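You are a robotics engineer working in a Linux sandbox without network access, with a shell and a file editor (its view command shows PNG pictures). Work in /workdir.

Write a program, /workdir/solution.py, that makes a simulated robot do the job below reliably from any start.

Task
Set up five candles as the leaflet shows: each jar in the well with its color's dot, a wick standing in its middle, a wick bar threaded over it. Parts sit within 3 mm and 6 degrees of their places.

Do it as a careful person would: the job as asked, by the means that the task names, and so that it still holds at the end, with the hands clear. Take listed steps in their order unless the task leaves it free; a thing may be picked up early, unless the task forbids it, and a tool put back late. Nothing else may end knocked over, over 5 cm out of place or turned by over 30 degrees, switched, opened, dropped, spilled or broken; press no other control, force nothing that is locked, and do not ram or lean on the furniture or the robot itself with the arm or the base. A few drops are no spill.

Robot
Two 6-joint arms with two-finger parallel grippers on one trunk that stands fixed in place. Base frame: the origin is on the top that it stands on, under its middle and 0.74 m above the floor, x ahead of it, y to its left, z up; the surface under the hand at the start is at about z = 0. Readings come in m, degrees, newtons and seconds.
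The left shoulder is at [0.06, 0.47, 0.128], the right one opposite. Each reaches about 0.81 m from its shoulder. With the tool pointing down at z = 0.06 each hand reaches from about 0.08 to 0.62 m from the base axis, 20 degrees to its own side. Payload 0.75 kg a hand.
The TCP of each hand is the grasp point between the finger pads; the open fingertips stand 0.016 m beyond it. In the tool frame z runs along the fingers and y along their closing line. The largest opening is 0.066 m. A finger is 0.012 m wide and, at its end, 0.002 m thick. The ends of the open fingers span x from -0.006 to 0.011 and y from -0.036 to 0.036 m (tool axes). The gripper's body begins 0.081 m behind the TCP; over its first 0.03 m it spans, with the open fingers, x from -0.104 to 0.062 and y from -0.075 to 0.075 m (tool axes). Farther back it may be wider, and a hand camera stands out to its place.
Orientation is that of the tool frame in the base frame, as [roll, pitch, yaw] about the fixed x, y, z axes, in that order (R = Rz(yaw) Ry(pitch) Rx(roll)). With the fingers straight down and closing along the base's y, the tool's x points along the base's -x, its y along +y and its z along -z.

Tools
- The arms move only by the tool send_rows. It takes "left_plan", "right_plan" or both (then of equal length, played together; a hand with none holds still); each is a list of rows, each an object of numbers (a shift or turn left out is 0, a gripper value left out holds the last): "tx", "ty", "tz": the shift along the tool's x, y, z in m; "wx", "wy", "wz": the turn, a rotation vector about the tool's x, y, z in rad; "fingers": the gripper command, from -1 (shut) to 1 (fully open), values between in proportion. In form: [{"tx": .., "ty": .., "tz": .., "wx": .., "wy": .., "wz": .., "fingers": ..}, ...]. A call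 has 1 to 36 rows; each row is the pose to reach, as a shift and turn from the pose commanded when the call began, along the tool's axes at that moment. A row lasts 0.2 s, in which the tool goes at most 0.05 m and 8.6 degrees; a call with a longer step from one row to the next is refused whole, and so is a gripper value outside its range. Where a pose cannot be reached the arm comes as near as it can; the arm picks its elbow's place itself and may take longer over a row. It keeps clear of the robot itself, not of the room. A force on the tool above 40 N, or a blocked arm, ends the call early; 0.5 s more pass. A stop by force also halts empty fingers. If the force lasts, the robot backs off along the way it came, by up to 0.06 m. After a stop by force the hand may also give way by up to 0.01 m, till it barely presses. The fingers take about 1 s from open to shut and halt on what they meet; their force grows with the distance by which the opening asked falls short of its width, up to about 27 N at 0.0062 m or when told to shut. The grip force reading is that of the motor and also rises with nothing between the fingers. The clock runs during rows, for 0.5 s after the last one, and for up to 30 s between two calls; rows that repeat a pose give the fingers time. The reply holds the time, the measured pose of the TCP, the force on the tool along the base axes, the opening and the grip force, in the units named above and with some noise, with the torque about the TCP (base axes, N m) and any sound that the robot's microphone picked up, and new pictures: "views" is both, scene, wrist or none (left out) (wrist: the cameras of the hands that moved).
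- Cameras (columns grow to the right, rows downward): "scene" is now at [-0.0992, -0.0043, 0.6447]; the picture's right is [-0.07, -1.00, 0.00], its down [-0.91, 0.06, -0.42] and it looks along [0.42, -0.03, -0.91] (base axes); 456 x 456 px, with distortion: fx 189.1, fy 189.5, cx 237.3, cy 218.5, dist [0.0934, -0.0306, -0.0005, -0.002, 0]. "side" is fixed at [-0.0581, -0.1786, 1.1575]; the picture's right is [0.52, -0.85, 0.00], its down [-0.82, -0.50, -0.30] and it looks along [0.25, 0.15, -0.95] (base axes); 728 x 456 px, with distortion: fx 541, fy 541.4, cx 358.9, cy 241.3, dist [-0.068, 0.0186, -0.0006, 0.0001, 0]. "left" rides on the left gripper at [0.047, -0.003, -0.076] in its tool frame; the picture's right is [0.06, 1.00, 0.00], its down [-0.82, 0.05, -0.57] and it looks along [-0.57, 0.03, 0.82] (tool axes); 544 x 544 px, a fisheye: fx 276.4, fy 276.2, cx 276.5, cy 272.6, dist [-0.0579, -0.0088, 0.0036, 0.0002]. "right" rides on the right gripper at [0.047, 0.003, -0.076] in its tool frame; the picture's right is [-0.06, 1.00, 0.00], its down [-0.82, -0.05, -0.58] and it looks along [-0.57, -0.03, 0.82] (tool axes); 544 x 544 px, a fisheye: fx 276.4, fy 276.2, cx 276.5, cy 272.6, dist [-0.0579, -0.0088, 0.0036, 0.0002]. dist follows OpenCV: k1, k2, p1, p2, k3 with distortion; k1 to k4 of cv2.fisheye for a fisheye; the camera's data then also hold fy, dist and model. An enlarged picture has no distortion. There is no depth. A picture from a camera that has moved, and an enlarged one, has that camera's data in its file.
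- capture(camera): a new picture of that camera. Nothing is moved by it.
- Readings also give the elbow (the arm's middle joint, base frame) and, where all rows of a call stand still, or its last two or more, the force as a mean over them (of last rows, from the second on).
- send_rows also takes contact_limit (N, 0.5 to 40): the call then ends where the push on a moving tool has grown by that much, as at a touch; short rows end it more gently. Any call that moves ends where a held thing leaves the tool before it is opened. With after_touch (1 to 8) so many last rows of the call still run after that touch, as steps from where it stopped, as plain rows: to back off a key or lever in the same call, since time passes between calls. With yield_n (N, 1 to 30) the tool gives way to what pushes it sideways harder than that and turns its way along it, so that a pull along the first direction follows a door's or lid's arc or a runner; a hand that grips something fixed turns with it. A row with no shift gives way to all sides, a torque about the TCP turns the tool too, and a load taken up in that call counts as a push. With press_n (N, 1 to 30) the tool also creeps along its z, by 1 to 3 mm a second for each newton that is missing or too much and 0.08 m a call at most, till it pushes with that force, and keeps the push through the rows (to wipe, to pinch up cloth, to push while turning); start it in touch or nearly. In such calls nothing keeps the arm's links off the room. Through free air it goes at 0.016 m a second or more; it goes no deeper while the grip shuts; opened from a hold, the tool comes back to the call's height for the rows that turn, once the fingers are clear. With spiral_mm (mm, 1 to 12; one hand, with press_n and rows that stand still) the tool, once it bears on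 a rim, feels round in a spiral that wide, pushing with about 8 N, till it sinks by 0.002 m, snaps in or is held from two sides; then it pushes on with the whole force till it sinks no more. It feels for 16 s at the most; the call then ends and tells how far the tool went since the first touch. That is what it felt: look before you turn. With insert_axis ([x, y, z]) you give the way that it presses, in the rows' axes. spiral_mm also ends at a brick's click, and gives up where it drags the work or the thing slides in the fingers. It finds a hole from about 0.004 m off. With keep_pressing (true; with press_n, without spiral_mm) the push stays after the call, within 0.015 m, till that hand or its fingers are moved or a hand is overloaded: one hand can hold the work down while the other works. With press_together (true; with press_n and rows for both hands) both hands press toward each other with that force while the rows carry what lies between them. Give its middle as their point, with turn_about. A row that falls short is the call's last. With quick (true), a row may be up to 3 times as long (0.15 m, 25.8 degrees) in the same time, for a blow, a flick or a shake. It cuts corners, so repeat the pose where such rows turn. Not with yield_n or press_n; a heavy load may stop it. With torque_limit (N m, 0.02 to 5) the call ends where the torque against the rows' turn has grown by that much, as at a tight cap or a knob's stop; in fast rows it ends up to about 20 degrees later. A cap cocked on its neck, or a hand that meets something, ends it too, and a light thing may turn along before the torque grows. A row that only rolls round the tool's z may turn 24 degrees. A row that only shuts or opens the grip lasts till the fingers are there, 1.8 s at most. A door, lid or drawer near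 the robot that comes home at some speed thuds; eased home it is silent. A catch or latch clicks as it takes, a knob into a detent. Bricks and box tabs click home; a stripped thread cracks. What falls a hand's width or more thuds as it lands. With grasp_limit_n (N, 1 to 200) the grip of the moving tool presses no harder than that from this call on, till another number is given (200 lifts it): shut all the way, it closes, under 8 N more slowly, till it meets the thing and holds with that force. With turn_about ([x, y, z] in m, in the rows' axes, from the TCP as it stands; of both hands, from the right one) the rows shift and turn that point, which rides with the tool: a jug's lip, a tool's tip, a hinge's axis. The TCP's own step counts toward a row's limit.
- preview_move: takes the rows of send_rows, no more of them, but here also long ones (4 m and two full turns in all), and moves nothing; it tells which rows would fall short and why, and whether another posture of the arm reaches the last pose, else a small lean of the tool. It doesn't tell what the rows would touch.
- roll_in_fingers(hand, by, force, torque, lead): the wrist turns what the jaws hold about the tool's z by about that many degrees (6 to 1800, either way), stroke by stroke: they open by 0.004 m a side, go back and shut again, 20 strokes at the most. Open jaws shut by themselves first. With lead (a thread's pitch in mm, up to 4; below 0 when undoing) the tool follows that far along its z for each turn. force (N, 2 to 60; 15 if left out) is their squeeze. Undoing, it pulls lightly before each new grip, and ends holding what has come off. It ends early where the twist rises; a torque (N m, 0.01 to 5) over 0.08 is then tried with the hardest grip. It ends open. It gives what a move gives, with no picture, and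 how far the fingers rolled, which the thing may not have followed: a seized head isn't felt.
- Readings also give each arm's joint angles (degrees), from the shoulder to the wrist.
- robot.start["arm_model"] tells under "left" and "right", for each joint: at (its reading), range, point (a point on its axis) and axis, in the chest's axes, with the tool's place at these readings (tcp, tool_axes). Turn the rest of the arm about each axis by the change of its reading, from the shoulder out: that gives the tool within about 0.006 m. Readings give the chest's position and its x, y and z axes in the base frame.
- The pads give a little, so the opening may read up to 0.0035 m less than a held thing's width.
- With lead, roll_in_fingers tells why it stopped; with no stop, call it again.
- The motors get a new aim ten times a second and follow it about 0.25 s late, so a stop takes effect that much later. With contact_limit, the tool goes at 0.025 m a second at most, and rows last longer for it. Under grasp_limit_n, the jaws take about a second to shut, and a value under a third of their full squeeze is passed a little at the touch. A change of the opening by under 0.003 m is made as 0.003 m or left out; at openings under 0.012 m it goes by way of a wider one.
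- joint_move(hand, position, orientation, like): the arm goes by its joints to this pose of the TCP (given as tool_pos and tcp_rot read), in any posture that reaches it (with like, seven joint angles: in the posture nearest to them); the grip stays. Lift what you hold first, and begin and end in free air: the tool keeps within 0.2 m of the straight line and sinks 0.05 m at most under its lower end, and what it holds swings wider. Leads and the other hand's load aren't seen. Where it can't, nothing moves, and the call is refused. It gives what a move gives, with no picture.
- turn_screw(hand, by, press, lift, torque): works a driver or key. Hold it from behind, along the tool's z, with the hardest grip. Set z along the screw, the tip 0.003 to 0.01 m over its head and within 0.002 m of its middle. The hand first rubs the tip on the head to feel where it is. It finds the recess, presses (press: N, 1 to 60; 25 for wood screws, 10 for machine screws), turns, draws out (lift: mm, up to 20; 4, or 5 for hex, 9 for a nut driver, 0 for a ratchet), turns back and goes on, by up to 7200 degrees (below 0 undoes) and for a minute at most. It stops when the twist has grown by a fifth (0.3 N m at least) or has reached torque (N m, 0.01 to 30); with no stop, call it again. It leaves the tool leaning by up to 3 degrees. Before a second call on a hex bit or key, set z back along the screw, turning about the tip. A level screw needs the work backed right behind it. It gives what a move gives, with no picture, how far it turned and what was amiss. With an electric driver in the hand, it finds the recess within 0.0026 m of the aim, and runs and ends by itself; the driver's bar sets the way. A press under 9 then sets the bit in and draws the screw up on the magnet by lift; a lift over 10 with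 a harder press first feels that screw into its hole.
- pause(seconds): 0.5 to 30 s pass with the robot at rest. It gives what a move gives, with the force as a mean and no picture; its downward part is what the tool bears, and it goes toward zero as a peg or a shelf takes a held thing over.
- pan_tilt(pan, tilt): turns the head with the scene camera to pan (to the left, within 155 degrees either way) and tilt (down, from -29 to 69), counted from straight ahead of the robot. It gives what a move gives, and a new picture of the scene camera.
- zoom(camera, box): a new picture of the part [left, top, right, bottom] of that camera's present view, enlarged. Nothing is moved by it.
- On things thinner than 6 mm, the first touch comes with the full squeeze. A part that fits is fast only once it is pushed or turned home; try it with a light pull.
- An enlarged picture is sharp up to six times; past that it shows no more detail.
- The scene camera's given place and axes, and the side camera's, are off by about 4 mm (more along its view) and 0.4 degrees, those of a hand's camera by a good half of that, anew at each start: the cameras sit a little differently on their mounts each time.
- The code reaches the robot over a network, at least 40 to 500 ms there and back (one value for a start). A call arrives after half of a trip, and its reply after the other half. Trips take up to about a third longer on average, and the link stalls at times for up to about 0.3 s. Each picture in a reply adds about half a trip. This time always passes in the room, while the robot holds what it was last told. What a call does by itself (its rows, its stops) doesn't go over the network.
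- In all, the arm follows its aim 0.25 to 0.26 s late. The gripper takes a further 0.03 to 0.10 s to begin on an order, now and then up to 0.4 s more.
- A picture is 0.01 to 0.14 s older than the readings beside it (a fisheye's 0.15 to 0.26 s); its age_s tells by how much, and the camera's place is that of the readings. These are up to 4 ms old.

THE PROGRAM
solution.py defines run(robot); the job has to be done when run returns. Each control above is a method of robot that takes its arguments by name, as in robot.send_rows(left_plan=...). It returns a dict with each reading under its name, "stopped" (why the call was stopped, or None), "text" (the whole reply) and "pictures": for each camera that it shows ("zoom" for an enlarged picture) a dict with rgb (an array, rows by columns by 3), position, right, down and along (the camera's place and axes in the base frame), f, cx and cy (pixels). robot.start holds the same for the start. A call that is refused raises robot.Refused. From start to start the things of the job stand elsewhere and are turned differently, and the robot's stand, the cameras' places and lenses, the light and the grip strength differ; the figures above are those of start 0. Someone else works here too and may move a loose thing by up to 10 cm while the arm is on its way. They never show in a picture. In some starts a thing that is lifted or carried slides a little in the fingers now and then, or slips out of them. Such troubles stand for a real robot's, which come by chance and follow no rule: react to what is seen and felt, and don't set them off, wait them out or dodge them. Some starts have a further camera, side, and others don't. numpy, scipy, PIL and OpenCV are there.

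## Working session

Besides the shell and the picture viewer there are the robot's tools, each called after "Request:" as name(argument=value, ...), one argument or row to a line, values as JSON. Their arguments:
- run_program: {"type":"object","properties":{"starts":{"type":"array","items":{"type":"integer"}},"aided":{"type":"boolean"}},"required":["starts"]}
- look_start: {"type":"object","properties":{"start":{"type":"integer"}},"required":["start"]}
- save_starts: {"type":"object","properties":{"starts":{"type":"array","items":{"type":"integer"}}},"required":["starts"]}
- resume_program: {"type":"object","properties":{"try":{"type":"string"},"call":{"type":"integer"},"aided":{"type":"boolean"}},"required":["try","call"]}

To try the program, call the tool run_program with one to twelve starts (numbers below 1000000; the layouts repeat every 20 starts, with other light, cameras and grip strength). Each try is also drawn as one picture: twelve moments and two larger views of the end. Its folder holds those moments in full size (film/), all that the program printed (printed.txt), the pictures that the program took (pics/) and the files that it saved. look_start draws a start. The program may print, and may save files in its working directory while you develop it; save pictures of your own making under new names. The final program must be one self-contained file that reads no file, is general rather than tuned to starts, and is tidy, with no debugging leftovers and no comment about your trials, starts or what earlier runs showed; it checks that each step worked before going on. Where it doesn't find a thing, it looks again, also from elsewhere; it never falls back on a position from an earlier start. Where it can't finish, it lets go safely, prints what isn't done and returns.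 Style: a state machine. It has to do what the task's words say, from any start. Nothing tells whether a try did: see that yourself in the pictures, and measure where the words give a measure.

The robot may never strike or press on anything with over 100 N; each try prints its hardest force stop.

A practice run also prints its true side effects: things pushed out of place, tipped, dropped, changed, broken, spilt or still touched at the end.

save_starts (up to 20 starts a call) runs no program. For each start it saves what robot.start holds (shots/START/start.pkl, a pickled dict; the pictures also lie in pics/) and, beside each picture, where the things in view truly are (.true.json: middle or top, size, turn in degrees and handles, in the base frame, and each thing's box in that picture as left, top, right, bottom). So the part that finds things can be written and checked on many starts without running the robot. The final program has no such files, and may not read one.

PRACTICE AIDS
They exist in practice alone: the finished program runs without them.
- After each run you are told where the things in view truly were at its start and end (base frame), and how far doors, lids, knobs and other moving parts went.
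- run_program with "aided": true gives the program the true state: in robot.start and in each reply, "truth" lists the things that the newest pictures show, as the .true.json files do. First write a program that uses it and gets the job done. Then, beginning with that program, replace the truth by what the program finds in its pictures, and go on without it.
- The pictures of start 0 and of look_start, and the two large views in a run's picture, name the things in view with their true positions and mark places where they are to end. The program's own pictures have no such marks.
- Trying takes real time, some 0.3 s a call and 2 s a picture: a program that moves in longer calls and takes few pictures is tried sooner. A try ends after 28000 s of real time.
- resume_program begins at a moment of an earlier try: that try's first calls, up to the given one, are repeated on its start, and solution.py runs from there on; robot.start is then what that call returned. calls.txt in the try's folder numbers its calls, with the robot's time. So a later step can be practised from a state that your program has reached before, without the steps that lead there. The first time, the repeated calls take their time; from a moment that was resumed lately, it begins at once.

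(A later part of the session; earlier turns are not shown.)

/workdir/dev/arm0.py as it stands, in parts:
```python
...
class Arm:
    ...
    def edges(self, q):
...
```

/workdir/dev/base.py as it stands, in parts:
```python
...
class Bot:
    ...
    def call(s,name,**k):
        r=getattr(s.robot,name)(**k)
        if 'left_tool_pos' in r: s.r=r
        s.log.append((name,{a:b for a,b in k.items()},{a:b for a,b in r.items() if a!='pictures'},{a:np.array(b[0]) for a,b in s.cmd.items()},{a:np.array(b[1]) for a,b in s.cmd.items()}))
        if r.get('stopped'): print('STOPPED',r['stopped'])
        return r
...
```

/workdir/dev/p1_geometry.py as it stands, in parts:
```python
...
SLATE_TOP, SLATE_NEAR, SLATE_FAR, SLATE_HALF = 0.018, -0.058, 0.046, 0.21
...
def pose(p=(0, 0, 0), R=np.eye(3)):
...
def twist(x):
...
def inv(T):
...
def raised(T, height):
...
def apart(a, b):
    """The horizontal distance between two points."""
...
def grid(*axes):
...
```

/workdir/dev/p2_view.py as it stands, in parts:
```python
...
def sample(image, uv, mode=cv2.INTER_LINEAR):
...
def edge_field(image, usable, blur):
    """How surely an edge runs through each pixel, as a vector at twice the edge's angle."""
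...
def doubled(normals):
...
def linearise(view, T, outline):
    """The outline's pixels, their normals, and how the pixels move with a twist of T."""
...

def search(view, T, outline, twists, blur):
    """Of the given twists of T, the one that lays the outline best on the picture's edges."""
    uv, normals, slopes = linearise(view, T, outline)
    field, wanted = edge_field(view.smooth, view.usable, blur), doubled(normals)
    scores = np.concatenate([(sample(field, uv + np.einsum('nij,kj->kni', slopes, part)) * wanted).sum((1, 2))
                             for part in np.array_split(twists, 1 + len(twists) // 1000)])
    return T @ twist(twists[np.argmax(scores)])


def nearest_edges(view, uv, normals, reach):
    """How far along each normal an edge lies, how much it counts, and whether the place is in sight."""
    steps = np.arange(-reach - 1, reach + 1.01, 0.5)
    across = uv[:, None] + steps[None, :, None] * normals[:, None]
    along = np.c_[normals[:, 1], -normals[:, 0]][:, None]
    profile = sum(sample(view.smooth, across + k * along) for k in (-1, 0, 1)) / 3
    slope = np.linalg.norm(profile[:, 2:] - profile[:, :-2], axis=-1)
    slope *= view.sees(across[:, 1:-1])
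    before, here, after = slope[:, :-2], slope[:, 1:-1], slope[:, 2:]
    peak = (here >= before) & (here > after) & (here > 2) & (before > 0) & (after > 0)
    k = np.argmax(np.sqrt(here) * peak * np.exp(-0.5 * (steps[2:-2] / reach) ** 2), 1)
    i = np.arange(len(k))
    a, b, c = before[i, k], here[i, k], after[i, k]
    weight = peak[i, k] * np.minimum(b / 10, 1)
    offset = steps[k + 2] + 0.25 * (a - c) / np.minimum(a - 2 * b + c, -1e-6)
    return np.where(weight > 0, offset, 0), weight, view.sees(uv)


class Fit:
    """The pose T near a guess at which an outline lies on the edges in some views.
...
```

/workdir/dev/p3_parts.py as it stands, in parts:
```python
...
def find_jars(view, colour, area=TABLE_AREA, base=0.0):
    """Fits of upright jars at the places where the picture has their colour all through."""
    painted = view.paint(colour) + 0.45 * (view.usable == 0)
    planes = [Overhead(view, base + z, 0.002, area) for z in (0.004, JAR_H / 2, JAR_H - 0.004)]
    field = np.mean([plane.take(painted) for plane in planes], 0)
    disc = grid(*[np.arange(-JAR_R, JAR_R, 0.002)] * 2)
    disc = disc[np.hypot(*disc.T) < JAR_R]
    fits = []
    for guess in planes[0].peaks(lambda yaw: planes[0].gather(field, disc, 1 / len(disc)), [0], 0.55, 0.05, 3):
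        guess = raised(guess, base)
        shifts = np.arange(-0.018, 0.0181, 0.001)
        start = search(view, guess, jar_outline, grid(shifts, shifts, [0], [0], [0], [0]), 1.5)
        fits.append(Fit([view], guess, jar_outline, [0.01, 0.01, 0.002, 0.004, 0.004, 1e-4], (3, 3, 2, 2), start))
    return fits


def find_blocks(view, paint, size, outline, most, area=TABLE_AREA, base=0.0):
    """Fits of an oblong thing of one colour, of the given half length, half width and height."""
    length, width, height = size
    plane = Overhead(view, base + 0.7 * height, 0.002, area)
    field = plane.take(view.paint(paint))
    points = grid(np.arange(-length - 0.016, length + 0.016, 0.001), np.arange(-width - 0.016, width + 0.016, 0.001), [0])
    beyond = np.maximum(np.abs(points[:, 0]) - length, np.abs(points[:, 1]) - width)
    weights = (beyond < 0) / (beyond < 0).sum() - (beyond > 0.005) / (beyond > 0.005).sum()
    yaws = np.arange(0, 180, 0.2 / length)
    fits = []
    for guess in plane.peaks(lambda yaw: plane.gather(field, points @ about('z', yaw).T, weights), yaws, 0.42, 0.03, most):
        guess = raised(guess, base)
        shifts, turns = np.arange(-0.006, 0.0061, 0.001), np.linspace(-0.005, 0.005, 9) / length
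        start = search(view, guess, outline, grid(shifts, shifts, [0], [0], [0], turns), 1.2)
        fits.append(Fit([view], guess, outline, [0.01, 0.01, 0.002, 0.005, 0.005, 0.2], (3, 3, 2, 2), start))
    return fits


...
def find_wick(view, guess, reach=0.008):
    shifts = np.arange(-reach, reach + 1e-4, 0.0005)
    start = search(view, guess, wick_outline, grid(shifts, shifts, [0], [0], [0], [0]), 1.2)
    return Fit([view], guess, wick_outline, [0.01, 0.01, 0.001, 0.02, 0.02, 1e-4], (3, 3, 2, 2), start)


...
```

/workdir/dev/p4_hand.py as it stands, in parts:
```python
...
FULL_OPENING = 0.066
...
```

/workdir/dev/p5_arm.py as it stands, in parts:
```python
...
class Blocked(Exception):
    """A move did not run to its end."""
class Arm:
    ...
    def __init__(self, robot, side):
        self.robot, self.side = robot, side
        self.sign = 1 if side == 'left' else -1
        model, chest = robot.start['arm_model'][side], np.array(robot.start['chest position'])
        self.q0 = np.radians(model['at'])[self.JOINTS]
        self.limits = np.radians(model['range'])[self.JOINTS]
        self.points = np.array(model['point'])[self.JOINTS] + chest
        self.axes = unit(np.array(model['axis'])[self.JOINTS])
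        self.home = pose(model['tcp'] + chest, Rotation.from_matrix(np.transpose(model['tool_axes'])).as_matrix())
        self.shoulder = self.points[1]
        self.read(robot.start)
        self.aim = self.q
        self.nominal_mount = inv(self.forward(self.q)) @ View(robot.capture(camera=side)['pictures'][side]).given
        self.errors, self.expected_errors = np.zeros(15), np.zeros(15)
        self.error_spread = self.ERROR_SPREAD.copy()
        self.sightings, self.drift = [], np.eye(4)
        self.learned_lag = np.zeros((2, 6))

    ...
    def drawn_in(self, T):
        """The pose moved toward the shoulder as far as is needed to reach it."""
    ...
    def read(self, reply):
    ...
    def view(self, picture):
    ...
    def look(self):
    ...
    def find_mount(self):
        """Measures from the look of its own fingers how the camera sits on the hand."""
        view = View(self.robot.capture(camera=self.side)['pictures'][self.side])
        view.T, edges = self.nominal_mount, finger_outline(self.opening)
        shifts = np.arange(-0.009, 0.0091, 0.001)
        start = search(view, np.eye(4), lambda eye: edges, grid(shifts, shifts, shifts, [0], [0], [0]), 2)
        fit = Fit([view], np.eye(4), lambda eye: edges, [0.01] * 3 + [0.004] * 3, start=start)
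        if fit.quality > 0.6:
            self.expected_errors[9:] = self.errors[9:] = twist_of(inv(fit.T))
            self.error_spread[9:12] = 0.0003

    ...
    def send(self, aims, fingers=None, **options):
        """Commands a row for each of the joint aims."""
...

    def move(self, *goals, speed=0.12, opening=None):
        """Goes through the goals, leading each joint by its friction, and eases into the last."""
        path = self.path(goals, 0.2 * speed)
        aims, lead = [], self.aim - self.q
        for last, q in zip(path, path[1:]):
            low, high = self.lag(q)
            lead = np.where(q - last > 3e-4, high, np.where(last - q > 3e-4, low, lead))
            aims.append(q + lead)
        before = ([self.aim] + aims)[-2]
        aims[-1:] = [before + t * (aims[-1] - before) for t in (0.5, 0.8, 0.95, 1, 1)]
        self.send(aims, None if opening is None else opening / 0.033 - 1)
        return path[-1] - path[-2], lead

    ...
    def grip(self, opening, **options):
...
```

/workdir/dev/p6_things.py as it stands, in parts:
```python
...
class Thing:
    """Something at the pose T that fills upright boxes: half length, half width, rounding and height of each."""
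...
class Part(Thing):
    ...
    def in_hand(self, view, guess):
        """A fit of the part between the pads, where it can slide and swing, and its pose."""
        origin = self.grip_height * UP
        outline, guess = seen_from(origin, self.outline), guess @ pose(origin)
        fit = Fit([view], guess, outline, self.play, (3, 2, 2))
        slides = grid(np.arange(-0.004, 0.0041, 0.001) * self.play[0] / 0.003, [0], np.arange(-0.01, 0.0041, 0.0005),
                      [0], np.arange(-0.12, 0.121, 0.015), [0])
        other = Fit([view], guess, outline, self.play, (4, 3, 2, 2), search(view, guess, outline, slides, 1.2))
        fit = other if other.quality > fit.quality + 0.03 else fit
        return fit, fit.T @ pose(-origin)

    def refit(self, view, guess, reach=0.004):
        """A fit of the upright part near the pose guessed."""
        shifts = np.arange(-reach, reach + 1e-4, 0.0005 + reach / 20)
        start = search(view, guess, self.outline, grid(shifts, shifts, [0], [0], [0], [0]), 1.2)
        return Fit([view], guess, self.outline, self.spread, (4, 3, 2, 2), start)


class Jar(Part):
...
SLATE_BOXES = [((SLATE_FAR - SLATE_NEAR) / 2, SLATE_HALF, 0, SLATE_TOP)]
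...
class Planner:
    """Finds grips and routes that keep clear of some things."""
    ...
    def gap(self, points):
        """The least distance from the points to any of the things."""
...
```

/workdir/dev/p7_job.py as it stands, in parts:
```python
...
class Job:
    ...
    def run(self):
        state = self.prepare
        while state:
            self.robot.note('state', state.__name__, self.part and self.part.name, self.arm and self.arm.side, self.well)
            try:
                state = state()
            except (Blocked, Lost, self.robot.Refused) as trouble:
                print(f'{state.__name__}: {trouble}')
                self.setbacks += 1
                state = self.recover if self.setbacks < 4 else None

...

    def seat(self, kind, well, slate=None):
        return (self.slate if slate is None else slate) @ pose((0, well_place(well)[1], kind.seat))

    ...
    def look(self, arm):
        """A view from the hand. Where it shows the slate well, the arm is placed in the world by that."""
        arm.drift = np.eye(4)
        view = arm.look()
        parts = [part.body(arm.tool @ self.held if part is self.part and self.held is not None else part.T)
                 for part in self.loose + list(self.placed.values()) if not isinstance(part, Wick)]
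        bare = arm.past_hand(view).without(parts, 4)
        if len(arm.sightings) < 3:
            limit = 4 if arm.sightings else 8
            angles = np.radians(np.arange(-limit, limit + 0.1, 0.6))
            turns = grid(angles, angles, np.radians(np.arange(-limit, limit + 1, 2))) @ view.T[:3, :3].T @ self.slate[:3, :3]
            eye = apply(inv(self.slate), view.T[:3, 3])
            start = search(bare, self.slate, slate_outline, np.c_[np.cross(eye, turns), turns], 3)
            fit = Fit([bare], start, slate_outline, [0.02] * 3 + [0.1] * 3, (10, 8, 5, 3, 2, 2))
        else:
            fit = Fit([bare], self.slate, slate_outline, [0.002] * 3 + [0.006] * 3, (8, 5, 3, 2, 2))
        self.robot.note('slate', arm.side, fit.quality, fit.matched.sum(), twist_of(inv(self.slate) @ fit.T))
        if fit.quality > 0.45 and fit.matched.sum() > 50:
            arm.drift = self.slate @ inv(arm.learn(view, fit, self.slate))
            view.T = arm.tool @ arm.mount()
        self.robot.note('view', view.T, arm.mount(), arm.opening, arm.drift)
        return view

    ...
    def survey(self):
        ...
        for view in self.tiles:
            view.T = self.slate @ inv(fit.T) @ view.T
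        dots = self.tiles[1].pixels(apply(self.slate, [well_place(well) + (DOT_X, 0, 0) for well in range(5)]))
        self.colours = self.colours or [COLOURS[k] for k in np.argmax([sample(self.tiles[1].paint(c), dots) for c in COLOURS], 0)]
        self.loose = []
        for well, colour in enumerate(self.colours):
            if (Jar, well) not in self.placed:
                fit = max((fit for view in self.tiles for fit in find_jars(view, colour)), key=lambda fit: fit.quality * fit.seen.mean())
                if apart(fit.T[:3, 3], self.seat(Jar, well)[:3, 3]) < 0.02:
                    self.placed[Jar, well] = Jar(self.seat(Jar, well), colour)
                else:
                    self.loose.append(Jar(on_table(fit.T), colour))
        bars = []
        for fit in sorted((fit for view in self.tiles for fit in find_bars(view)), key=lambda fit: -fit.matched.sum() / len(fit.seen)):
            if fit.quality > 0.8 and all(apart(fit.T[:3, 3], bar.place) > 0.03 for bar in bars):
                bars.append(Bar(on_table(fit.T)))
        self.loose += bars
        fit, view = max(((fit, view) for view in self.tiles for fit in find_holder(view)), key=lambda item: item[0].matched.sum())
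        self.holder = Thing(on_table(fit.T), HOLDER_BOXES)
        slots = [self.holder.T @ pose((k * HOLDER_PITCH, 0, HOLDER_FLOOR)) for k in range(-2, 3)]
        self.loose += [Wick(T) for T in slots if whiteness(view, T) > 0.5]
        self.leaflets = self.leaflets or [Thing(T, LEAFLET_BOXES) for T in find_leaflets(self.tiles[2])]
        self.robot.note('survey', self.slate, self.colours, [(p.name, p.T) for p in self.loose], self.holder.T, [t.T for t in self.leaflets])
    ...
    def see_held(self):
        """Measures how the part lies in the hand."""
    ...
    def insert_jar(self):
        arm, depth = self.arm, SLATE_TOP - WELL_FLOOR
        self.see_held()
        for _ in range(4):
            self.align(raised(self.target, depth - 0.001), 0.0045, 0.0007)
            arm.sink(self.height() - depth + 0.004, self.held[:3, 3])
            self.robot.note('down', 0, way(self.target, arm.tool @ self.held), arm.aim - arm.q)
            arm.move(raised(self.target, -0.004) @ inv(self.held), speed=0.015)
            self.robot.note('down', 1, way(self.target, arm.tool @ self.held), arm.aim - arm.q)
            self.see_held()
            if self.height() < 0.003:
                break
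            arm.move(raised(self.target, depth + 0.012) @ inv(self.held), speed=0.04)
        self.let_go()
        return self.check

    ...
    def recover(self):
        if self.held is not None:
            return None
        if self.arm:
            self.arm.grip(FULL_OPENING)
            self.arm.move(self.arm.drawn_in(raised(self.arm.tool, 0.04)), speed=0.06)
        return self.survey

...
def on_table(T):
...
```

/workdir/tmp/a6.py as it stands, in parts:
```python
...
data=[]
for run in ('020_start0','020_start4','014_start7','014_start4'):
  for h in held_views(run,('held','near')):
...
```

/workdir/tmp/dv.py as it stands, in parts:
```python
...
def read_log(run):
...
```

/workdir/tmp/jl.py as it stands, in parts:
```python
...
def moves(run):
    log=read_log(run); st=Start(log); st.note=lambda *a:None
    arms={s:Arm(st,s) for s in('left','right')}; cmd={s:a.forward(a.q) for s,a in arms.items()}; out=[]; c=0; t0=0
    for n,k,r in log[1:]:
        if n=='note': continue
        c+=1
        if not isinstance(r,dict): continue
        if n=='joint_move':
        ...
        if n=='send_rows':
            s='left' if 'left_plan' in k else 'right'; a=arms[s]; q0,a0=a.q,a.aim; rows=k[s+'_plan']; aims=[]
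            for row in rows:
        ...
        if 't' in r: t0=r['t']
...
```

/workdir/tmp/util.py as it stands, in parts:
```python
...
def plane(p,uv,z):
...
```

```bash
cd /workdir; grep -h -o '"stopped[^}]*' runs/*/printed.txt 2>/dev/null | head -3; python3 - <<'E'
s=open('dev/p2_view.py').read()
a=s.index('def search('); b=s.index('def nearest_edges')
s=s[:a]+s[b:]
s=s.rstrip('\n')+'''


def locate(view, guess, outline, spread, twists, tries=1, blur=1.2, reaches=(3, 3, 2, 2)):
    """The best of the fits that start from those twists of the guess which lay the outline best on edges."""
    uv, normals, slopes = linearise(view, guess, outline)
    field, wanted = edge_field(view.smooth, view.usable, blur), doubled(normals)
    scores = np.concatenate([(sample(field, uv + np.einsum('nij,kj->kni', slopes, part)) * wanted).sum((1, 2))
                             for part in np.array_split(twists, 1 + len(twists) // 1000)])
    across = np.einsum('ni,nij->nj', normals, slopes)
    metric, fits = across.T @ across / len(across), []
    for _ in range(tries):
        best = twists[np.argmax(scores)]
        fits.append(Fit([view], guess, outline, spread, reaches, guess @ twist(best)))
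        scores[((twists - best) @ metric * (twists - best)).sum(1) < blur ** 2] = -np.inf
    return max(fits, key=lambda fit: fit.quality)


def shifts(reach, step):
    """Twists that shift a thing about in its own level plane."""
    steps = np.arange(-reach, reach + step / 2, step)
    return grid(steps, steps, [0], [0], [0], [0])


'''
open('dev/p2_view.py','w').write(s)

s=open('dev/p3_parts.py').read()
s=s.replace('''        guess = raised(guess, base)
        shifts = np.arange(-0.018, 0.0181, 0.001)
        start = search(view, guess, jar_outline, grid(shifts, shifts, [0], [0], [0], [0]), 1.5)
        fits.append(Fit([view], guess, jar_outline, [0.01, 0.01, 0.002, 0.004, 0.004, 1e-4], (3, 3, 2, 2), start))
''','''        fits.append(locate(view, raised(guess, base), jar_outline, [0.01, 0.01, 0.002, 0.004, 0.004, 1e-4], shifts(0.018, 0.001), 3, 1.5))
''')
s=s.replace('''        guess = raised(guess, base)
        shifts, turns = np.arange(-0.006, 0.0061, 0.001), np.linspace(-0.005, 0.005, 9) / length
        start = search(view, guess, outline, grid(shifts, shifts, [0], [0], [0], turns), 1.2)
        fits.append(Fit([view], guess, outline, [0.01, 0.01, 0.002, 0.005, 0.005, 0.2], (3, 3, 2, 2), start))
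''','''        fits.append(locate(view, raised(guess, base), outline, [0.01, 0.01, 0.002, 0.005, 0.005, 0.2], twists, 2))
''')
s=s.replace('''    yaws = np.arange(0, 180, 0.2 / length)
    fits = []
''','''    yaws, steps = np.arange(0, 180, 0.2 / length), np.arange(-0.006, 0.0061, 0.001)
    twists, fits = grid(steps, steps, [0], [0], [0], np.linspace(-0.005, 0.005, 9) / length), []
''')
s=s.replace('''    shifts = np.arange(-reach, reach + 1e-4, 0.0005)
    start = search(view, guess, wick_outline, grid(shifts, shifts, [0], [0], [0], [0]), 1.2)
    return Fit([view], guess, wick_outline, [0.01, 0.01, 0.001, 0.02, 0.02, 1e-4], (3, 3, 2, 2), start)
''','''    return locate(view, guess, wick_outline, [0.01, 0.01, 0.001, 0.02, 0.02, 1e-4], shifts(reach, 0.0005), 3)
''')
open('dev/p3_parts.py','w').write(s)

s=open('dev/p5_arm.py').read()
s=s.replace('''        shifts = np.arange(-0.009, 0.0091, 0.001)
        start = search(view, np.eye(4), lambda eye: edges, grid(shifts, shifts, shifts, [0], [0], [0]), 2)
        fit = Fit([view], np.eye(4), lambda eye: edges, [0.01] * 3 + [0.004] * 3, start=start)
''','''        twists = grid(*[np.arange(-0.009, 0.0091, 0.001)] * 3, [0], [0], [0])
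        fit = locate(view, np.eye(4), lambda eye: edges, [0.01] * 3 + [0.004] * 3, twists, 3, 2, (6, 4, 3, 2, 2))
''')
s=s.replace('''    def move(self, *goals, speed=0.12, opening=None):''','''    def move(self, *goals, speed=0.12, opening=None, **options):''')
s=s.replace('''self.send(aims, None if opening is None else opening / 0.033 - 1)''','''self.send(aims, None if opening is None else opening / 0.033 - 1, **options)''')
s=s.replace('''                self.aim = self.q
                raise Blocked(''','''                self.aim = self.q
                if 'contact_limit' in options and 'left the tool' not in reply['text']:
                    return
                raise Blocked(''')
open('dev/p5_arm.py','w').write(s)

s=open('dev/p6_things.py').read()
s=s.replace('''        fit = Fit([view], guess, outline, self.play, (3, 2, 2))
''','''        fit = Fit([view], guess, outline, self.play, (3, 2, 2))
''')
s=s.replace('''np.arange(-0.01, 0.0041, 0.0005)''','''np.arange(-0.012, 0.0061, 0.0005)''')
s=s.replace('''other = Fit([view], guess, outline, self.play, (4, 3, 2, 2), search(view, guess, outline, slides, 1.2))''','''other = locate(view, guess, outline, self.play, slides, 6)''')
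s=s.replace('''        shifts = np.arange(-reach, reach + 1e-4, 0.0005 + reach / 20)
        start = search(view, guess, self.outline, grid(shifts, shifts, [0], [0], [0], [0]), 1.2)
        return Fit([view], guess, self.outline, self.spread, (4, 3, 2, 2), start)
''','''        return locate(view, guess, self.outline, self.spread, shifts(reach, 0.0007), 3, reaches=(4, 3, 2, 2))
''')
open('dev/p6_things.py','w').write(s)

s=open('dev/p7_job.py').read()
s=s.replace('''            start = search(bare, self.slate, slate_outline, np.c_[np.cross(eye, turns), turns], 3)
            fit = Fit([bare], start, slate_outline, [0.02] * 3 + [0.1] * 3, (10, 8, 5, 3, 2, 2))
''','''            fit = locate(bare, self.slate, slate_outline, [0.02] * 3 + [0.1] * 3, np.c_[np.cross(eye, turns), turns], 2, 3, (10, 8, 5, 3, 2, 2))
''')
s=s.replace("self.setbacks < 4","self.setbacks < 8")
s=s.replace("arm.move(raised(self.target, -0.004) @ inv(self.held), speed=0.015)","arm.move(raised(self.target, -0.003) @ inv(self.held), speed=0.015, contact_limit=14)")
s=s.replace('''        if self.held is not None:
            return None
        if self.arm:
            self.arm.grip(FULL_OPENING)
''','''        if self.held is not None and self.arm.opening > max(self.part.width - 0.005, 0.001):
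            self.arm.move(self.arm.drawn_in(raised(self.arm.tool, 0.015)), speed=0.04)
            self.see_held()
            return self.carry
        if self.arm:
            self.look(self.arm)
            self.held = None
            self.arm.grip(self.part.opening if self.part else FULL_OPENING)
''')
s=s.replace('''                if apart(fit.T[:3, 3], self.seat(Jar, well)[:3, 3]) < 0.02:
                    self.placed[Jar, well] = Jar(self.seat(Jar, well), colour)
                else:
                    self.loose.append(Jar(on_table(fit.T), colour))
''','''                self.loose.append(Jar(on_table(fit.T), colour))
''')
s=s.replace("if fit.quality > 0.8 and all(apart(fit.T[:3, 3], bar.place) > 0.03 for bar in bars):","if fit.quality > 0.8 and all(apart(fit.T[:3, 3], bar.place) > 0.03 for bar in bars) and self.slate_gap(fit.T) > 0:")
s=s.replace('''    def seat(self, kind''','''    def slate_gap(self, T):
        return Planner([Thing(self.slate @ pose(((SLATE_NEAR + SLATE_FAR) / 2, 0, 0)), SLATE_BOXES)]).gap(T[None, :3, 3] * (1, 1, 0))

    def seat(self, kind''')
open('dev/p7_job.py','w').write(s)
E
grep -n "search(" dev/p*.py; sh dev/build.sh; cd tmp; python3 show.py 020_start4 135 160 | cut -c1-200; python3 - <<'E'
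from show import *
log=read_log('020_start4'); c=0
for n,k,r in log[1:]:
    if n=='note': continue
    c+=1
    if c>=139 and isinstance(r,dict) and 'left_force' in r: print(c,n,len(k.get('left_plan',[])),r['t'],r['left_tool_pos'],r['left_opening'],r['text'][:200].replace('\n',' | '))
E
```

```text
135 slate p164 q0.00 n0 [0.0 0.0 0.0][0.0 0.0 0.0]
135 near p164 q0.88 [-0.7 0.1 -0.6][0.4 0.4 0.0] lean0.6
135 settle 0 [-0.5 0.4 0.4][-0.0 -0.1 0.2]
136 settle 0 [-0.2 -1.5 0.8][-0.1 -0.0 -0.2]
137 settle 1 [0.1 -0.6 0.7][-0.2 0.2 -0.2]
138 gripped 55.1
140 slate p169 q0.00 n0 [0.0 0.0 0.0][0.0 0.0 0.0]
140 held p169 q0.70 [-0.2 -0.2 -0.3][0.2 0.2 0.0] lean0.4 open55.1
140 state ('carry', 'purple jar', 'left', 4)
141 STOP stopped in row 9 (left hand): the held thing left the tool; the commanded pose is now the measured one
141 state ('recover', 'purple jar', 'left', 4)
139 send_rows 7 243.1 [0.3914, 0.2108, 0.0706] 0.0551 t: 243.1 | left_tool_pos: [0.3914, 0.2108, 0.0706] | left_tcp_rot: [-179.1, 2.9, 134.4] | left_force: [-0.1, 0.2, -8.1] | left_ft_torque: [-0.21, -0.25, -0.04] | left_opening: 0.0551 | left_grip_force: 32.2 | left_
141 send_rows 17 246.1 [0.2547, 0.1104, 0.0911] 0.0 t: 246.1 | left_tool_pos: [0.2547, 0.1104, 0.0911] | left_tcp_rot: [-178.6, 3.1, 115.8] | left_force: [-2.3, 2.6, -2.3] | left_ft_torque: [-0.17, -0.21, 0.0] | left_opening: 0.0 | left_grip_force: 25.0 | left_joint
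```

Request:
run_program(
  starts=[21,22,24,25,26,27,28,29],
  aided=true,
)

```text
start 21: the program ran to its end; ended at 1573 s after 924 calls; force stops 0; side effects: none; picture: runs/023_start21/film.png
truly, at the start (base frame, m): red candle jar middle [0.377, -0.425, 0.031], turned -48.0 degrees; waxed wick middle [0.381, -0.182, 0.051], turned -85.0 degrees; wick bar middle [0.376, 0.067, 0.008], turned 87.0 degrees; yellow candle jar middle [0.264, -0.506, 0.031], turned -89.0 degrees; waxed wick middle [0.384, -0.222, 0.051], turned -85.0 degrees; wick bar middle [0.366, -0.055, 0.008], turned 163.0 degrees; green candle jar middle [0.103, 0.248, 0.031], turned 80.0 degrees; waxed wick middle [0.387, -0.262, 0.051], turned -85.0 degrees; wick bar middle [0.381, -0.001, 0.008], turned 1.0 degrees; blue candle jar middle [0.358, 0.198, 0.031], turned -89.0 degrees; waxed wick middle [0.391, -0.302, 0.051], turned -85.0 degrees; wick bar middle [0.48, -0.114, 0.008], turned -64.0 degrees; purple candle jar middle [0.299, 0.322, 0.031], turned -76.0 degrees; waxed wick middle [0.394, -0.342, 0.051], turned -85.0 degrees; wick bar middle [0.494, 0.005, 0.008], turned -84.0 degrees; wick holder middle [0.387, -0.262, 0.006], turned -85.0 degrees
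truly, at the end (base frame, m): red candle jar middle [0.26, 0.065, 0.04], turned 12.0 degrees; waxed wick middle [0.253, -0.032, 0.06], turned -102.0 degrees; wick bar middle [0.26, 0.065, 0.074], turned -180.0 degrees; yellow candle jar middle [0.26, -0.017, 0.04], turned -15.0 degrees; waxed wick middle [0.261, -0.103, 0.061], turned -102.0 degrees; wick bar middle [0.261, -0.017, 0.074], turned -180.0 degrees; green candle jar middle [0.26, -0.101, 0.04], turned 99.0 degrees; waxed wick middle [0.261, -0.183, 0.061], turned -106.0 degrees; wick bar middle [0.26, -0.184, 0.074], turned 0.0 degrees; blue candle jar middle [0.26, -0.183, 0.04], turned -136.0 degrees; waxed wick middle [0.261, -0.264, 0.061], turned -32.0 degrees; wick bar middle [0.262, -0.105, 0.074], turned -177.0 degrees; purple candle jar middle [0.26, -0.264, 0.04], turned -165.0 degrees; waxed wick middle [0.26, 0.065, 0.061], turned -77.0 degrees; wick bar middle [0.26, -0.265, 0.074], turned 180.0 degrees; red mosaic tile middle [0.257, 0.5, 0.008], turned -65.0 degrees
take: purple jar not found
carry: stopped in row 5 (right hand): the held thing left the tool; the commanded pose is now the measured one

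start 22: the program ran to its end; ended at 1312 s after 747 calls; force stops 1, the hardest at 46 N; side effects: none; picture: runs/023_start22/film.png
truly, at the start (base frame, m): red candle jar middle [0.44, -0.451, 0.031], turned 166.0 degrees; waxed wick middle [0.418, -0.193, 0.051], turned -100.0 degrees; wick bar middle [0.403, 0.063, 0.008], turned -89.0 degrees; yellow candle jar middle [0.258, -0.405, 0.031], turned 128.0 degrees; waxed wick middle [0.411, -0.233, 0.051], turned -100.0 degrees; wick bar middle [0.485, -0.061, 0.008], turned 38.0 degrees; green candle jar middle [0.528, 0.245, 0.031], turned -1.0 degrees; waxed wick middle [0.405, -0.272, 0.051], turned -100.0 degrees; wick bar middle [0.402, -0.035, 0.008], turned -70.0 degrees; blue candle jar middle [0.314, 0.294, 0.031], turned -96.0 degrees; waxed wick middle [0.398, -0.311, 0.051], turned -100.0 degrees; wick bar middle [0.336, 0.174, 0.008], turned -156.0 degrees; purple candle jar middle [0.232, 0.172, 0.031], turned 42.0 degrees; waxed wick middle [0.391, -0.351, 0.051], turned -100.0 degrees; wick bar middle [0.453, 0.113, 0.008], turned -89.0 degrees; wick holder middle [0.405, -0.272, 0.006], turned -100.0 degrees
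truly, at the end (base frame, m): red candle jar middle [0.261, 0.064, 0.04], turned -129.0 degrees; waxed wick middle [0.26, -0.019, 0.061], turned -105.0 degrees; wick bar middle [0.262, -0.261, 0.074], turned -180.0 degrees; yellow candle jar middle [0.26, -0.019, 0.04], turned 173.0 degrees; waxed wick middle [0.26, -0.099, 0.061], turned -104.0 degrees; wick bar middle [0.26, -0.1, 0.074], turned 0.0 degrees; green candle jar middle [0.259, -0.1, 0.04], turned -52.0 degrees; waxed wick middle [0.254, -0.191, 0.061], turned -103.0 degrees; wick bar middle [0.261, -0.019, 0.074], turned 180.0 degrees; blue candle jar middle [0.26, -0.183, 0.04], turned -157.0 degrees; waxed wick middle [0.248, -0.275, 0.059], turned -71.0 degrees; wick bar middle [0.262, 0.064, 0.074], turned 180.0 degrees; purple candle jar middle [0.26, -0.264, 0.04], turned 13.0 degrees; waxed wick middle [0.261, 0.065, 0.061], turned -77.0 degrees; wick bar middle [0.261, -0.183, 0.074], turned 180.0 degrees; red mosaic tile middle [0.257, 0.5, 0.008], turned -65.0 degrees
take: stopped in row 7 (left hand): the force on the tool passed its limit at 46 N (the readings are from after the stop); the commanded pose is now the measured one

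start 24: the program ran to its end; ended at 953 s after 566 calls; force stops 0; side effects: none; picture: runs/023_start24/film.png
truly, at the start (base frame, m): red candle jar middle [0.241, -0.466, 0.031], turned -97.0 degrees; waxed wick middle [0.421, -0.275, 0.051], turned -98.0 degrees; wick bar middle [0.437, -0.054, 0.008], turned -4.0 degrees; yellow candle jar middle [0.316, -0.585, 0.031], turned 100.0 degrees; waxed wick middle [0.416, -0.314, 0.051], turned -98.0 degrees; wick bar middle [0.234, 0.119, 0.008], turned -29.0 degrees; green candle jar middle [0.13, 0.122, 0.031], turned 96.0 degrees; waxed wick middle [0.41, -0.354, 0.051], turned -98.0 degrees; wick bar middle [0.283, 0.205, 0.008], turned -162.0 degrees; blue candle jar middle [0.334, 0.105, 0.031], turned 160.0 degrees; waxed wick middle [0.404, -0.394, 0.051], turned -98.0 degrees; wick bar middle [0.388, -0.142, 0.008], turned 67.0 degrees; purple candle jar middle [0.394, 0.217, 0.031], turned 111.0 degrees; waxed wick middle [0.398, -0.433, 0.051], turned -98.0 degrees; wick bar middle [0.341, -0.153, 0.008], turned 89.0 degrees; pouring slate middle [0.254, -0.2, 0.009], turned -90.0 degrees
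truly, at the end (base frame, m): red candle jar middle [0.26, -0.037, 0.04], turned 6.0 degrees; waxed wick middle [0.256, -0.048, 0.058], turned -116.0 degrees; wick bar middle [0.261, -0.037, 0.074], turned 0.0 degrees; yellow candle jar middle [0.26, -0.118, 0.04], turned -166.0 degrees; waxed wick middle [0.26, -0.117, 0.061], turned -104.0 degrees; wick bar middle [0.259, -0.201, 0.074], turned 179.0 degrees; green candle jar middle [0.26, -0.201, 0.04], turned 66.0 degrees; waxed wick middle [0.26, -0.2, 0.061], turned -103.0 degrees; wick bar middle [0.264, -0.278, 0.076], turned 0.0 degrees; blue candle jar middle [0.26, -0.281, 0.04], turned 146.0 degrees; waxed wick middle [0.25, -0.294, 0.06], turned -116.0 degrees; wick bar middle [0.261, -0.118, 0.074], turned 0.0 degrees; purple candle jar middle [0.261, -0.365, 0.04], turned 37.0 degrees; waxed wick middle [0.26, -0.364, 0.061], turned -74.0 degrees; wick bar middle [0.341, -0.153, 0.008], turned 89.0 degrees; blue mosaic tile middle [0.26, 0.5, 0.008], turned -10.0 degrees
choose: no way
choose: no way
choose: no way
choose: no way
choose: no way
choose: no way
choose: no way
choose: no way

start 25: the program ran to its end; ended at 607 s after 313 calls; force stops 0; side effects: none; picture: runs/023_start25/film.png
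truly, at the start (base frame, m): red candle jar middle [0.281, -0.508, 0.031], turned 103.0 degrees; waxed wick middle [0.381, -0.233, 0.051], turned -109.0 degrees; wick bar middle [0.37, -0.147, 0.008], turned 150.0 degrees; yellow candle jar middle [0.243, -0.632, 0.031], turned -36.0 degrees; waxed wick middle [0.368, -0.27, 0.051], turned -109.0 degrees; wick bar middle [0.111, 0.117, 0.008], turned -173.0 degrees; green candle jar middle [0.147, 0.209, 0.031], turned 148.0 degrees; waxed wick middle [0.355, -0.308, 0.051], turned -109.0 degrees; wick bar middle [0.498, 0.055, 0.008], turned -10.0 degrees; blue candle jar middle [0.308, 0.147, 0.031], turned -78.0 degrees; waxed wick middle [0.342, -0.346, 0.051], turned -109.0 degrees; wick bar middle [0.36, -0.053, 0.008], turned -177.0 degrees; purple candle jar middle [0.329, 0.256, 0.031], turned 96.0 degrees; waxed wick middle [0.329, -0.384, 0.051], turned -109.0 degrees; wick bar middle [0.349, 0.028, 0.008], turned 82.0 degrees; white mosaic tile middle [0.31, 0.45, 0.008], turned -105.0 degrees
truly, at the end (base frame, m): red candle jar middle [0.211, 0.014, 0.04], turned -167.0 degrees; waxed wick middle [0.381, -0.233, 0.051], turned -109.0 degrees; wick bar middle [0.37, -0.147, 0.008], turned 150.0 degrees; yellow candle jar middle [0.21, -0.067, 0.04], turned 85.0 degrees; waxed wick middle [0.368, -0.27, 0.051], turned -109.0 degrees; wick bar middle [0.111, 0.117, 0.008], turned -173.0 degrees; green candle jar middle [0.21, -0.15, 0.04], turned 134.0 degrees; waxed wick middle [0.355, -0.308, 0.051], turned -109.0 degrees; wick bar middle [0.498, 0.055, 0.008], turned -10.0 degrees; blue candle jar middle [0.209, -0.231, 0.04], turned -93.0 degrees; waxed wick middle [0.342, -0.346, 0.051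], turned -109.0 degrees; wick bar middle [0.361, -0.061, 0.008], turned -165.0 degrees; purple candle jar middle [0.32, -0.023, 0.028], turned -139.0 degrees; waxed wick middle [0.329, -0.384, 0.051], turned -109.0 degrees; wick bar middle [0.382, 0.014, 0.008], turned 93.0 degrees; pouring slate middle [0.204, -0.15, 0.009], turned -90.0 degrees
carry: stopped in row 6 (right hand): the held thing left the tool; the commanded pose is now the measured one
approach: purple jar not found
take: purple jar not gripped
approach: purple jar not found
approach: purple jar not found
approach: purple jar not found
approach: purple jar not found
approach: purple jar not found

start 26: the program ran to its end; ended at 1425 s after 809 calls; force stops 1, the hardest at 43 N; side effects: none; picture: runs/023_start26/film.png
truly, at the start (base frame, m): red candle jar middle [0.254, -0.541, 0.031], turned -176.0 degrees; waxed wick middle [0.395, -0.152, 0.051], turned -104.0 degrees; wick bar middle [0.363, 0.051, 0.008], turned -26.0 degrees; yellow candle jar middle [0.346, -0.533, 0.031], turned -10.0 degrees; waxed wick middle [0.386, -0.19, 0.051], turned -104.0 degrees; wick bar middle [0.496, 0.117, 0.008], turned 126.0 degrees; green candle jar middle [0.28, 0.219, 0.031], turned -13.0 degrees; waxed wick middle [0.376, -0.229, 0.051], turned -104.0 degrees; wick bar middle [0.368, 0.188, 0.008], turned 123.0 degrees; blue candle jar middle [0.472, 0.273, 0.031], turned -18.0 degrees; waxed wick middle [0.367, -0.268, 0.051], turned -104.0 degrees; wick bar middle [0.457, -0.071, 0.008], turned -84.0 degrees; purple candle jar middle [0.36, 0.391, 0.031], turned -167.0 degrees; waxed wick middle [0.358, -0.307, 0.051], turned -104.0 degrees; wick bar middle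 [0.374, -0.091, 0.008], turned 8.0 degrees; wick holder middle [0.376, -0.229, 0.006], turned -104.0 degrees
truly, at the end (base frame, m): red candle jar middle [0.261, 0.064, 0.04], turned -105.0 degrees; waxed wick middle [0.261, -0.017, 0.061], turned -104.0 degrees; wick bar middle [0.262, -0.265, 0.074], turned -180.0 degrees; yellow candle jar middle [0.261, -0.017, 0.04], turned 67.0 degrees; waxed wick middle [0.26, -0.101, 0.061], turned -105.0 degrees; wick bar middle [0.26, -0.184, 0.074], turned -1.0 degrees; green candle jar middle [0.26, -0.101, 0.04], turned -41.0 degrees; waxed wick middle [0.25, -0.191, 0.061], turned -102.0 degrees; wick bar middle [0.263, 0.064, 0.074], turned -180.0 degrees; blue candle jar middle [0.26, -0.182, 0.04], turned -91.0 degrees; waxed wick middle [0.261, -0.264, 0.061], turned -89.0 degrees; wick bar middle [0.262, -0.018, 0.074], turned -180.0 degrees; purple candle jar middle [0.26, -0.264, 0.04], turned 102.0 degrees; waxed wick middle [0.262, 0.064, 0.061], turned -76.0 degrees; wick bar middle [0.261, -0.103, 0.074], turned 0.0 degrees; red mosaic tile middle [0.257, 0.5, 0.008], turned -65.0 degrees
take: stopped in row 5 (left hand): the force on the tool passed its limit at 43 N (the readings are from after the stop); the commanded pose is now the measured one

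start 27: the program ran to its end; ended at 1034 s after 608 calls; force stops 0; side effects: none; picture: runs/023_start27/film.png
truly, at the start (base frame, m): red candle jar middle [0.336, -0.415, 0.031], turned -178.0 degrees; waxed wick middle [0.409, -0.175, 0.051], turned -106.0 degrees; wick bar middle [0.379, -0.04, 0.008], turned 18.0 degrees; yellow candle jar middle [0.425, -0.42, 0.031], turned 53.0 degrees; waxed wick middle [0.398, -0.213, 0.051], turned -106.0 degrees; wick bar middle [0.484, 0.063, 0.008], turned 153.0 degrees; green candle jar middle [0.129, 0.223, 0.031], turned 114.0 degrees; waxed wick middle [0.387, -0.252, 0.051], turned -106.0 degrees; wick bar middle [0.468, -0.173, 0.008], turned -96.0 degrees; blue candle jar middle [0.293, 0.222, 0.031], turned -161.0 degrees; waxed wick middle [0.376, -0.29, 0.051], turned -106.0 degrees; wick bar middle [0.543, 0.157, 0.008], turned 26.0 degrees; purple candle jar middle [0.24, 0.338, 0.031], turned -48.0 degrees; waxed wick middle [0.365, -0.329, 0.051], turned -106.0 degrees; wick bar middle [0.37, -0.092, 0.008], turned 170.0 degrees; wick holder middle [0.387, -0.252, 0.006], turned -106.0 degrees
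truly, at the end (base frame, m): red candle jar middle [0.26, 0.065, 0.04], turned -118.0 degrees; waxed wick middle [0.26, -0.018, 0.061], turned -104.0 degrees; wick bar middle [0.259, -0.019, 0.074], turned 0.0 degrees; yellow candle jar middle [0.26, -0.018, 0.04], turned 67.0 degrees; waxed wick middle [0.261, -0.101, 0.061], turned -104.0 degrees; wick bar middle [0.26, 0.065, 0.074], turned -180.0 degrees; green candle jar middle [0.26, -0.101, 0.04], turned 114.0 degrees; waxed wick middle [0.259, -0.182, 0.061], turned -104.0 degrees; wick bar middle [0.26, -0.266, 0.074], turned 178.0 degrees; blue candle jar middle [0.26, -0.181, 0.04], turned 169.0 degrees; waxed wick middle [0.26, -0.265, 0.061], turned -91.0 degrees; wick bar middle [0.26, -0.182, 0.074], turned 180.0 degrees; purple candle jar middle [0.26, -0.265, 0.04], turned -96.0 degrees; waxed wick middle [0.263, 0.057, 0.061], turned -75.0 degrees; wick bar middle [0.26, -0.103, 0.074], turned -180.0 degrees; red mosaic tile middle [0.257, 0.5, 0.008], turned -65.0 degrees

start 28: the program ran to its end; ended at 768 s after 366 calls; force stops 0; side effects: none; picture: runs/023_start28/film.png
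truly, at the start (base frame, m): red candle jar middle [0.215, -0.502, 0.031], turned -80.0 degrees; waxed wick middle [0.358, -0.194, 0.051], turned -86.0 degrees; wick bar middle [0.369, -0.006, 0.008], turned -168.0 degrees; yellow candle jar middle [0.341, -0.448, 0.031], turned -153.0 degrees; waxed wick middle [0.361, -0.234, 0.051], turned -86.0 degrees; wick bar middle [0.396, 0.224, 0.008], turned -87.0 degrees; green candle jar middle [0.068, 0.137, 0.031], turned 37.0 degrees; waxed wick middle [0.364, -0.274, 0.051], turned -86.0 degrees; wick bar middle [0.319, -0.115, 0.008], turned -59.0 degrees; blue candle jar middle [0.324, 0.101, 0.031], turned 120.0 degrees; waxed wick middle [0.367, -0.314, 0.051], turned -86.0 degrees; wick bar middle [0.309, -0.047, 0.008], turned -178.0 degrees; purple candle jar middle [0.224, 0.234, 0.031], turned 158.0 degrees; waxed wick middle [0.37, -0.354, 0.051], turned -86.0 degrees; wick bar middle [0.474, 0.086, 0.008], turned 39.0 degrees; pouring slate middle [0.204, -0.1, 0.009], turned -90.0 degrees
truly, at the end (base frame, m): red candle jar middle [0.21, 0.063, 0.04], turned -20.0 degrees; waxed wick middle [0.21, 0.063, 0.061], turned -58.0 degrees; wick bar middle [0.369, -0.006, 0.008], turned -168.0 degrees; yellow candle jar middle [0.21, -0.019, 0.04], turned -76.0 degrees; waxed wick middle [0.209, -0.018, 0.061], turned -44.0 degrees; wick bar middle [0.396, 0.224, 0.008], turned -87.0 degrees; green candle jar middle [0.209, -0.101, 0.04], turned 52.0 degrees; waxed wick middle [0.362, -0.275, 0.051], turned -85.0 degrees; wick bar middle [0.319, -0.115, 0.008], turned -59.0 degrees; blue candle jar middle [0.209, -0.182, 0.04], turned 120.0 degrees; waxed wick middle [0.366, -0.315, 0.051], turned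 -85.0 degrees; wick bar middle [0.309, -0.047, 0.008], turned -178.0 degrees; purple candle jar middle [0.21, -0.263, 0.04], turned 143.0 degrees; waxed wick middle [0.369, -0.354, 0.051], turned -85.0 degrees; wick bar middle [0.474, 0.086, 0.008], turned 39.0 degrees; red mosaic tile middle [0.207, 0.5, 0.008], turned -65.0 degrees
choose: no part
choose: no part
choose: no part
choose: no part
choose: no part
choose: no part
choose: no part
choose: no part

start 29: the program ran to its end; ended at 1236 s after 730 calls; force stops 0; side effects: none; picture: runs/023_start29/film.png
truly, at the start (base frame, m): red candle jar middle [0.271, -0.512, 0.031], turned -11.0 degrees; waxed wick middle [0.312, -0.134, 0.051], turned -95.0 degrees; wick bar middle [0.44, -0.062, 0.008], turned 23.0 degrees; yellow candle jar middle [0.298, -0.392, 0.031], turned 129.0 degrees; waxed wick middle [0.309, -0.174, 0.051], turned -95.0 degrees; wick bar middle [0.342, 0.14, 0.008], turned -146.0 degrees; green candle jar middle [0.126, 0.272, 0.031], turned -57.0 degrees; waxed wick middle [0.305, -0.214, 0.051], turned -95.0 degrees; wick bar middle [0.484, 0.032, 0.008], turned -116.0 degrees; blue candle jar middle [0.366, 0.24, 0.031], turned 124.0 degrees; waxed wick middle [0.302, -0.254, 0.051], turned -95.0 degrees; wick bar middle [0.315, 0.029, 0.008], turned 171.0 degrees; purple candle jar middle [0.316, 0.392, 0.031], turned -170.0 degrees; waxed wick middle [0.299, -0.294, 0.051], turned -95.0 degrees; wick bar middle [0.322, -0.068, 0.008], turned -158.0 degrees; wick holder middle [0.305, -0.214, 0.006], turned -95.0 degrees
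truly, at the end (base frame, m): red candle jar middle [0.211, 0.113, 0.04], turned 81.0 degrees; waxed wick middle [0.203, -0.061, 0.058], turned -167.0 degrees; wick bar middle [0.209, -0.049, 0.074], turned 0.0 degrees; yellow candle jar middle [0.211, 0.032, 0.04], turned -169.0 degrees; waxed wick middle [0.211, -0.135, 0.061], turned -104.0 degrees; wick bar middle [0.211, 0.033, 0.074], turned 180.0 degrees; green candle jar middle [0.21, -0.049, 0.04], turned -59.0 degrees; waxed wick middle [0.203, -0.224, 0.058], turned -51.0 degrees; wick bar middle [0.211, -0.21, 0.074], turned 180.0 degrees; blue candle jar middle [0.21, -0.133, 0.04], turned 79.0 degrees; waxed wick middle [0.211, 0.032, 0.061], turned -76.0 degrees; wick bar middle [0.21, 0.112, 0.074], turned 179.0 degrees; purple candle jar middle [0.21, -0.213, 0.04], turned 135.0 degrees; waxed wick middle [0.21, 0.113, 0.061], turned -75.0 degrees; wick bar middle [0.212, -0.136, 0.074], turned -180.0 degrees; red mosaic tile middle [0.207, 0.55, 0.008], turned -65.0 degrees
carry: stopped in row 6 (left hand): the held thing left the tool; the commanded pose is now the measured one
```

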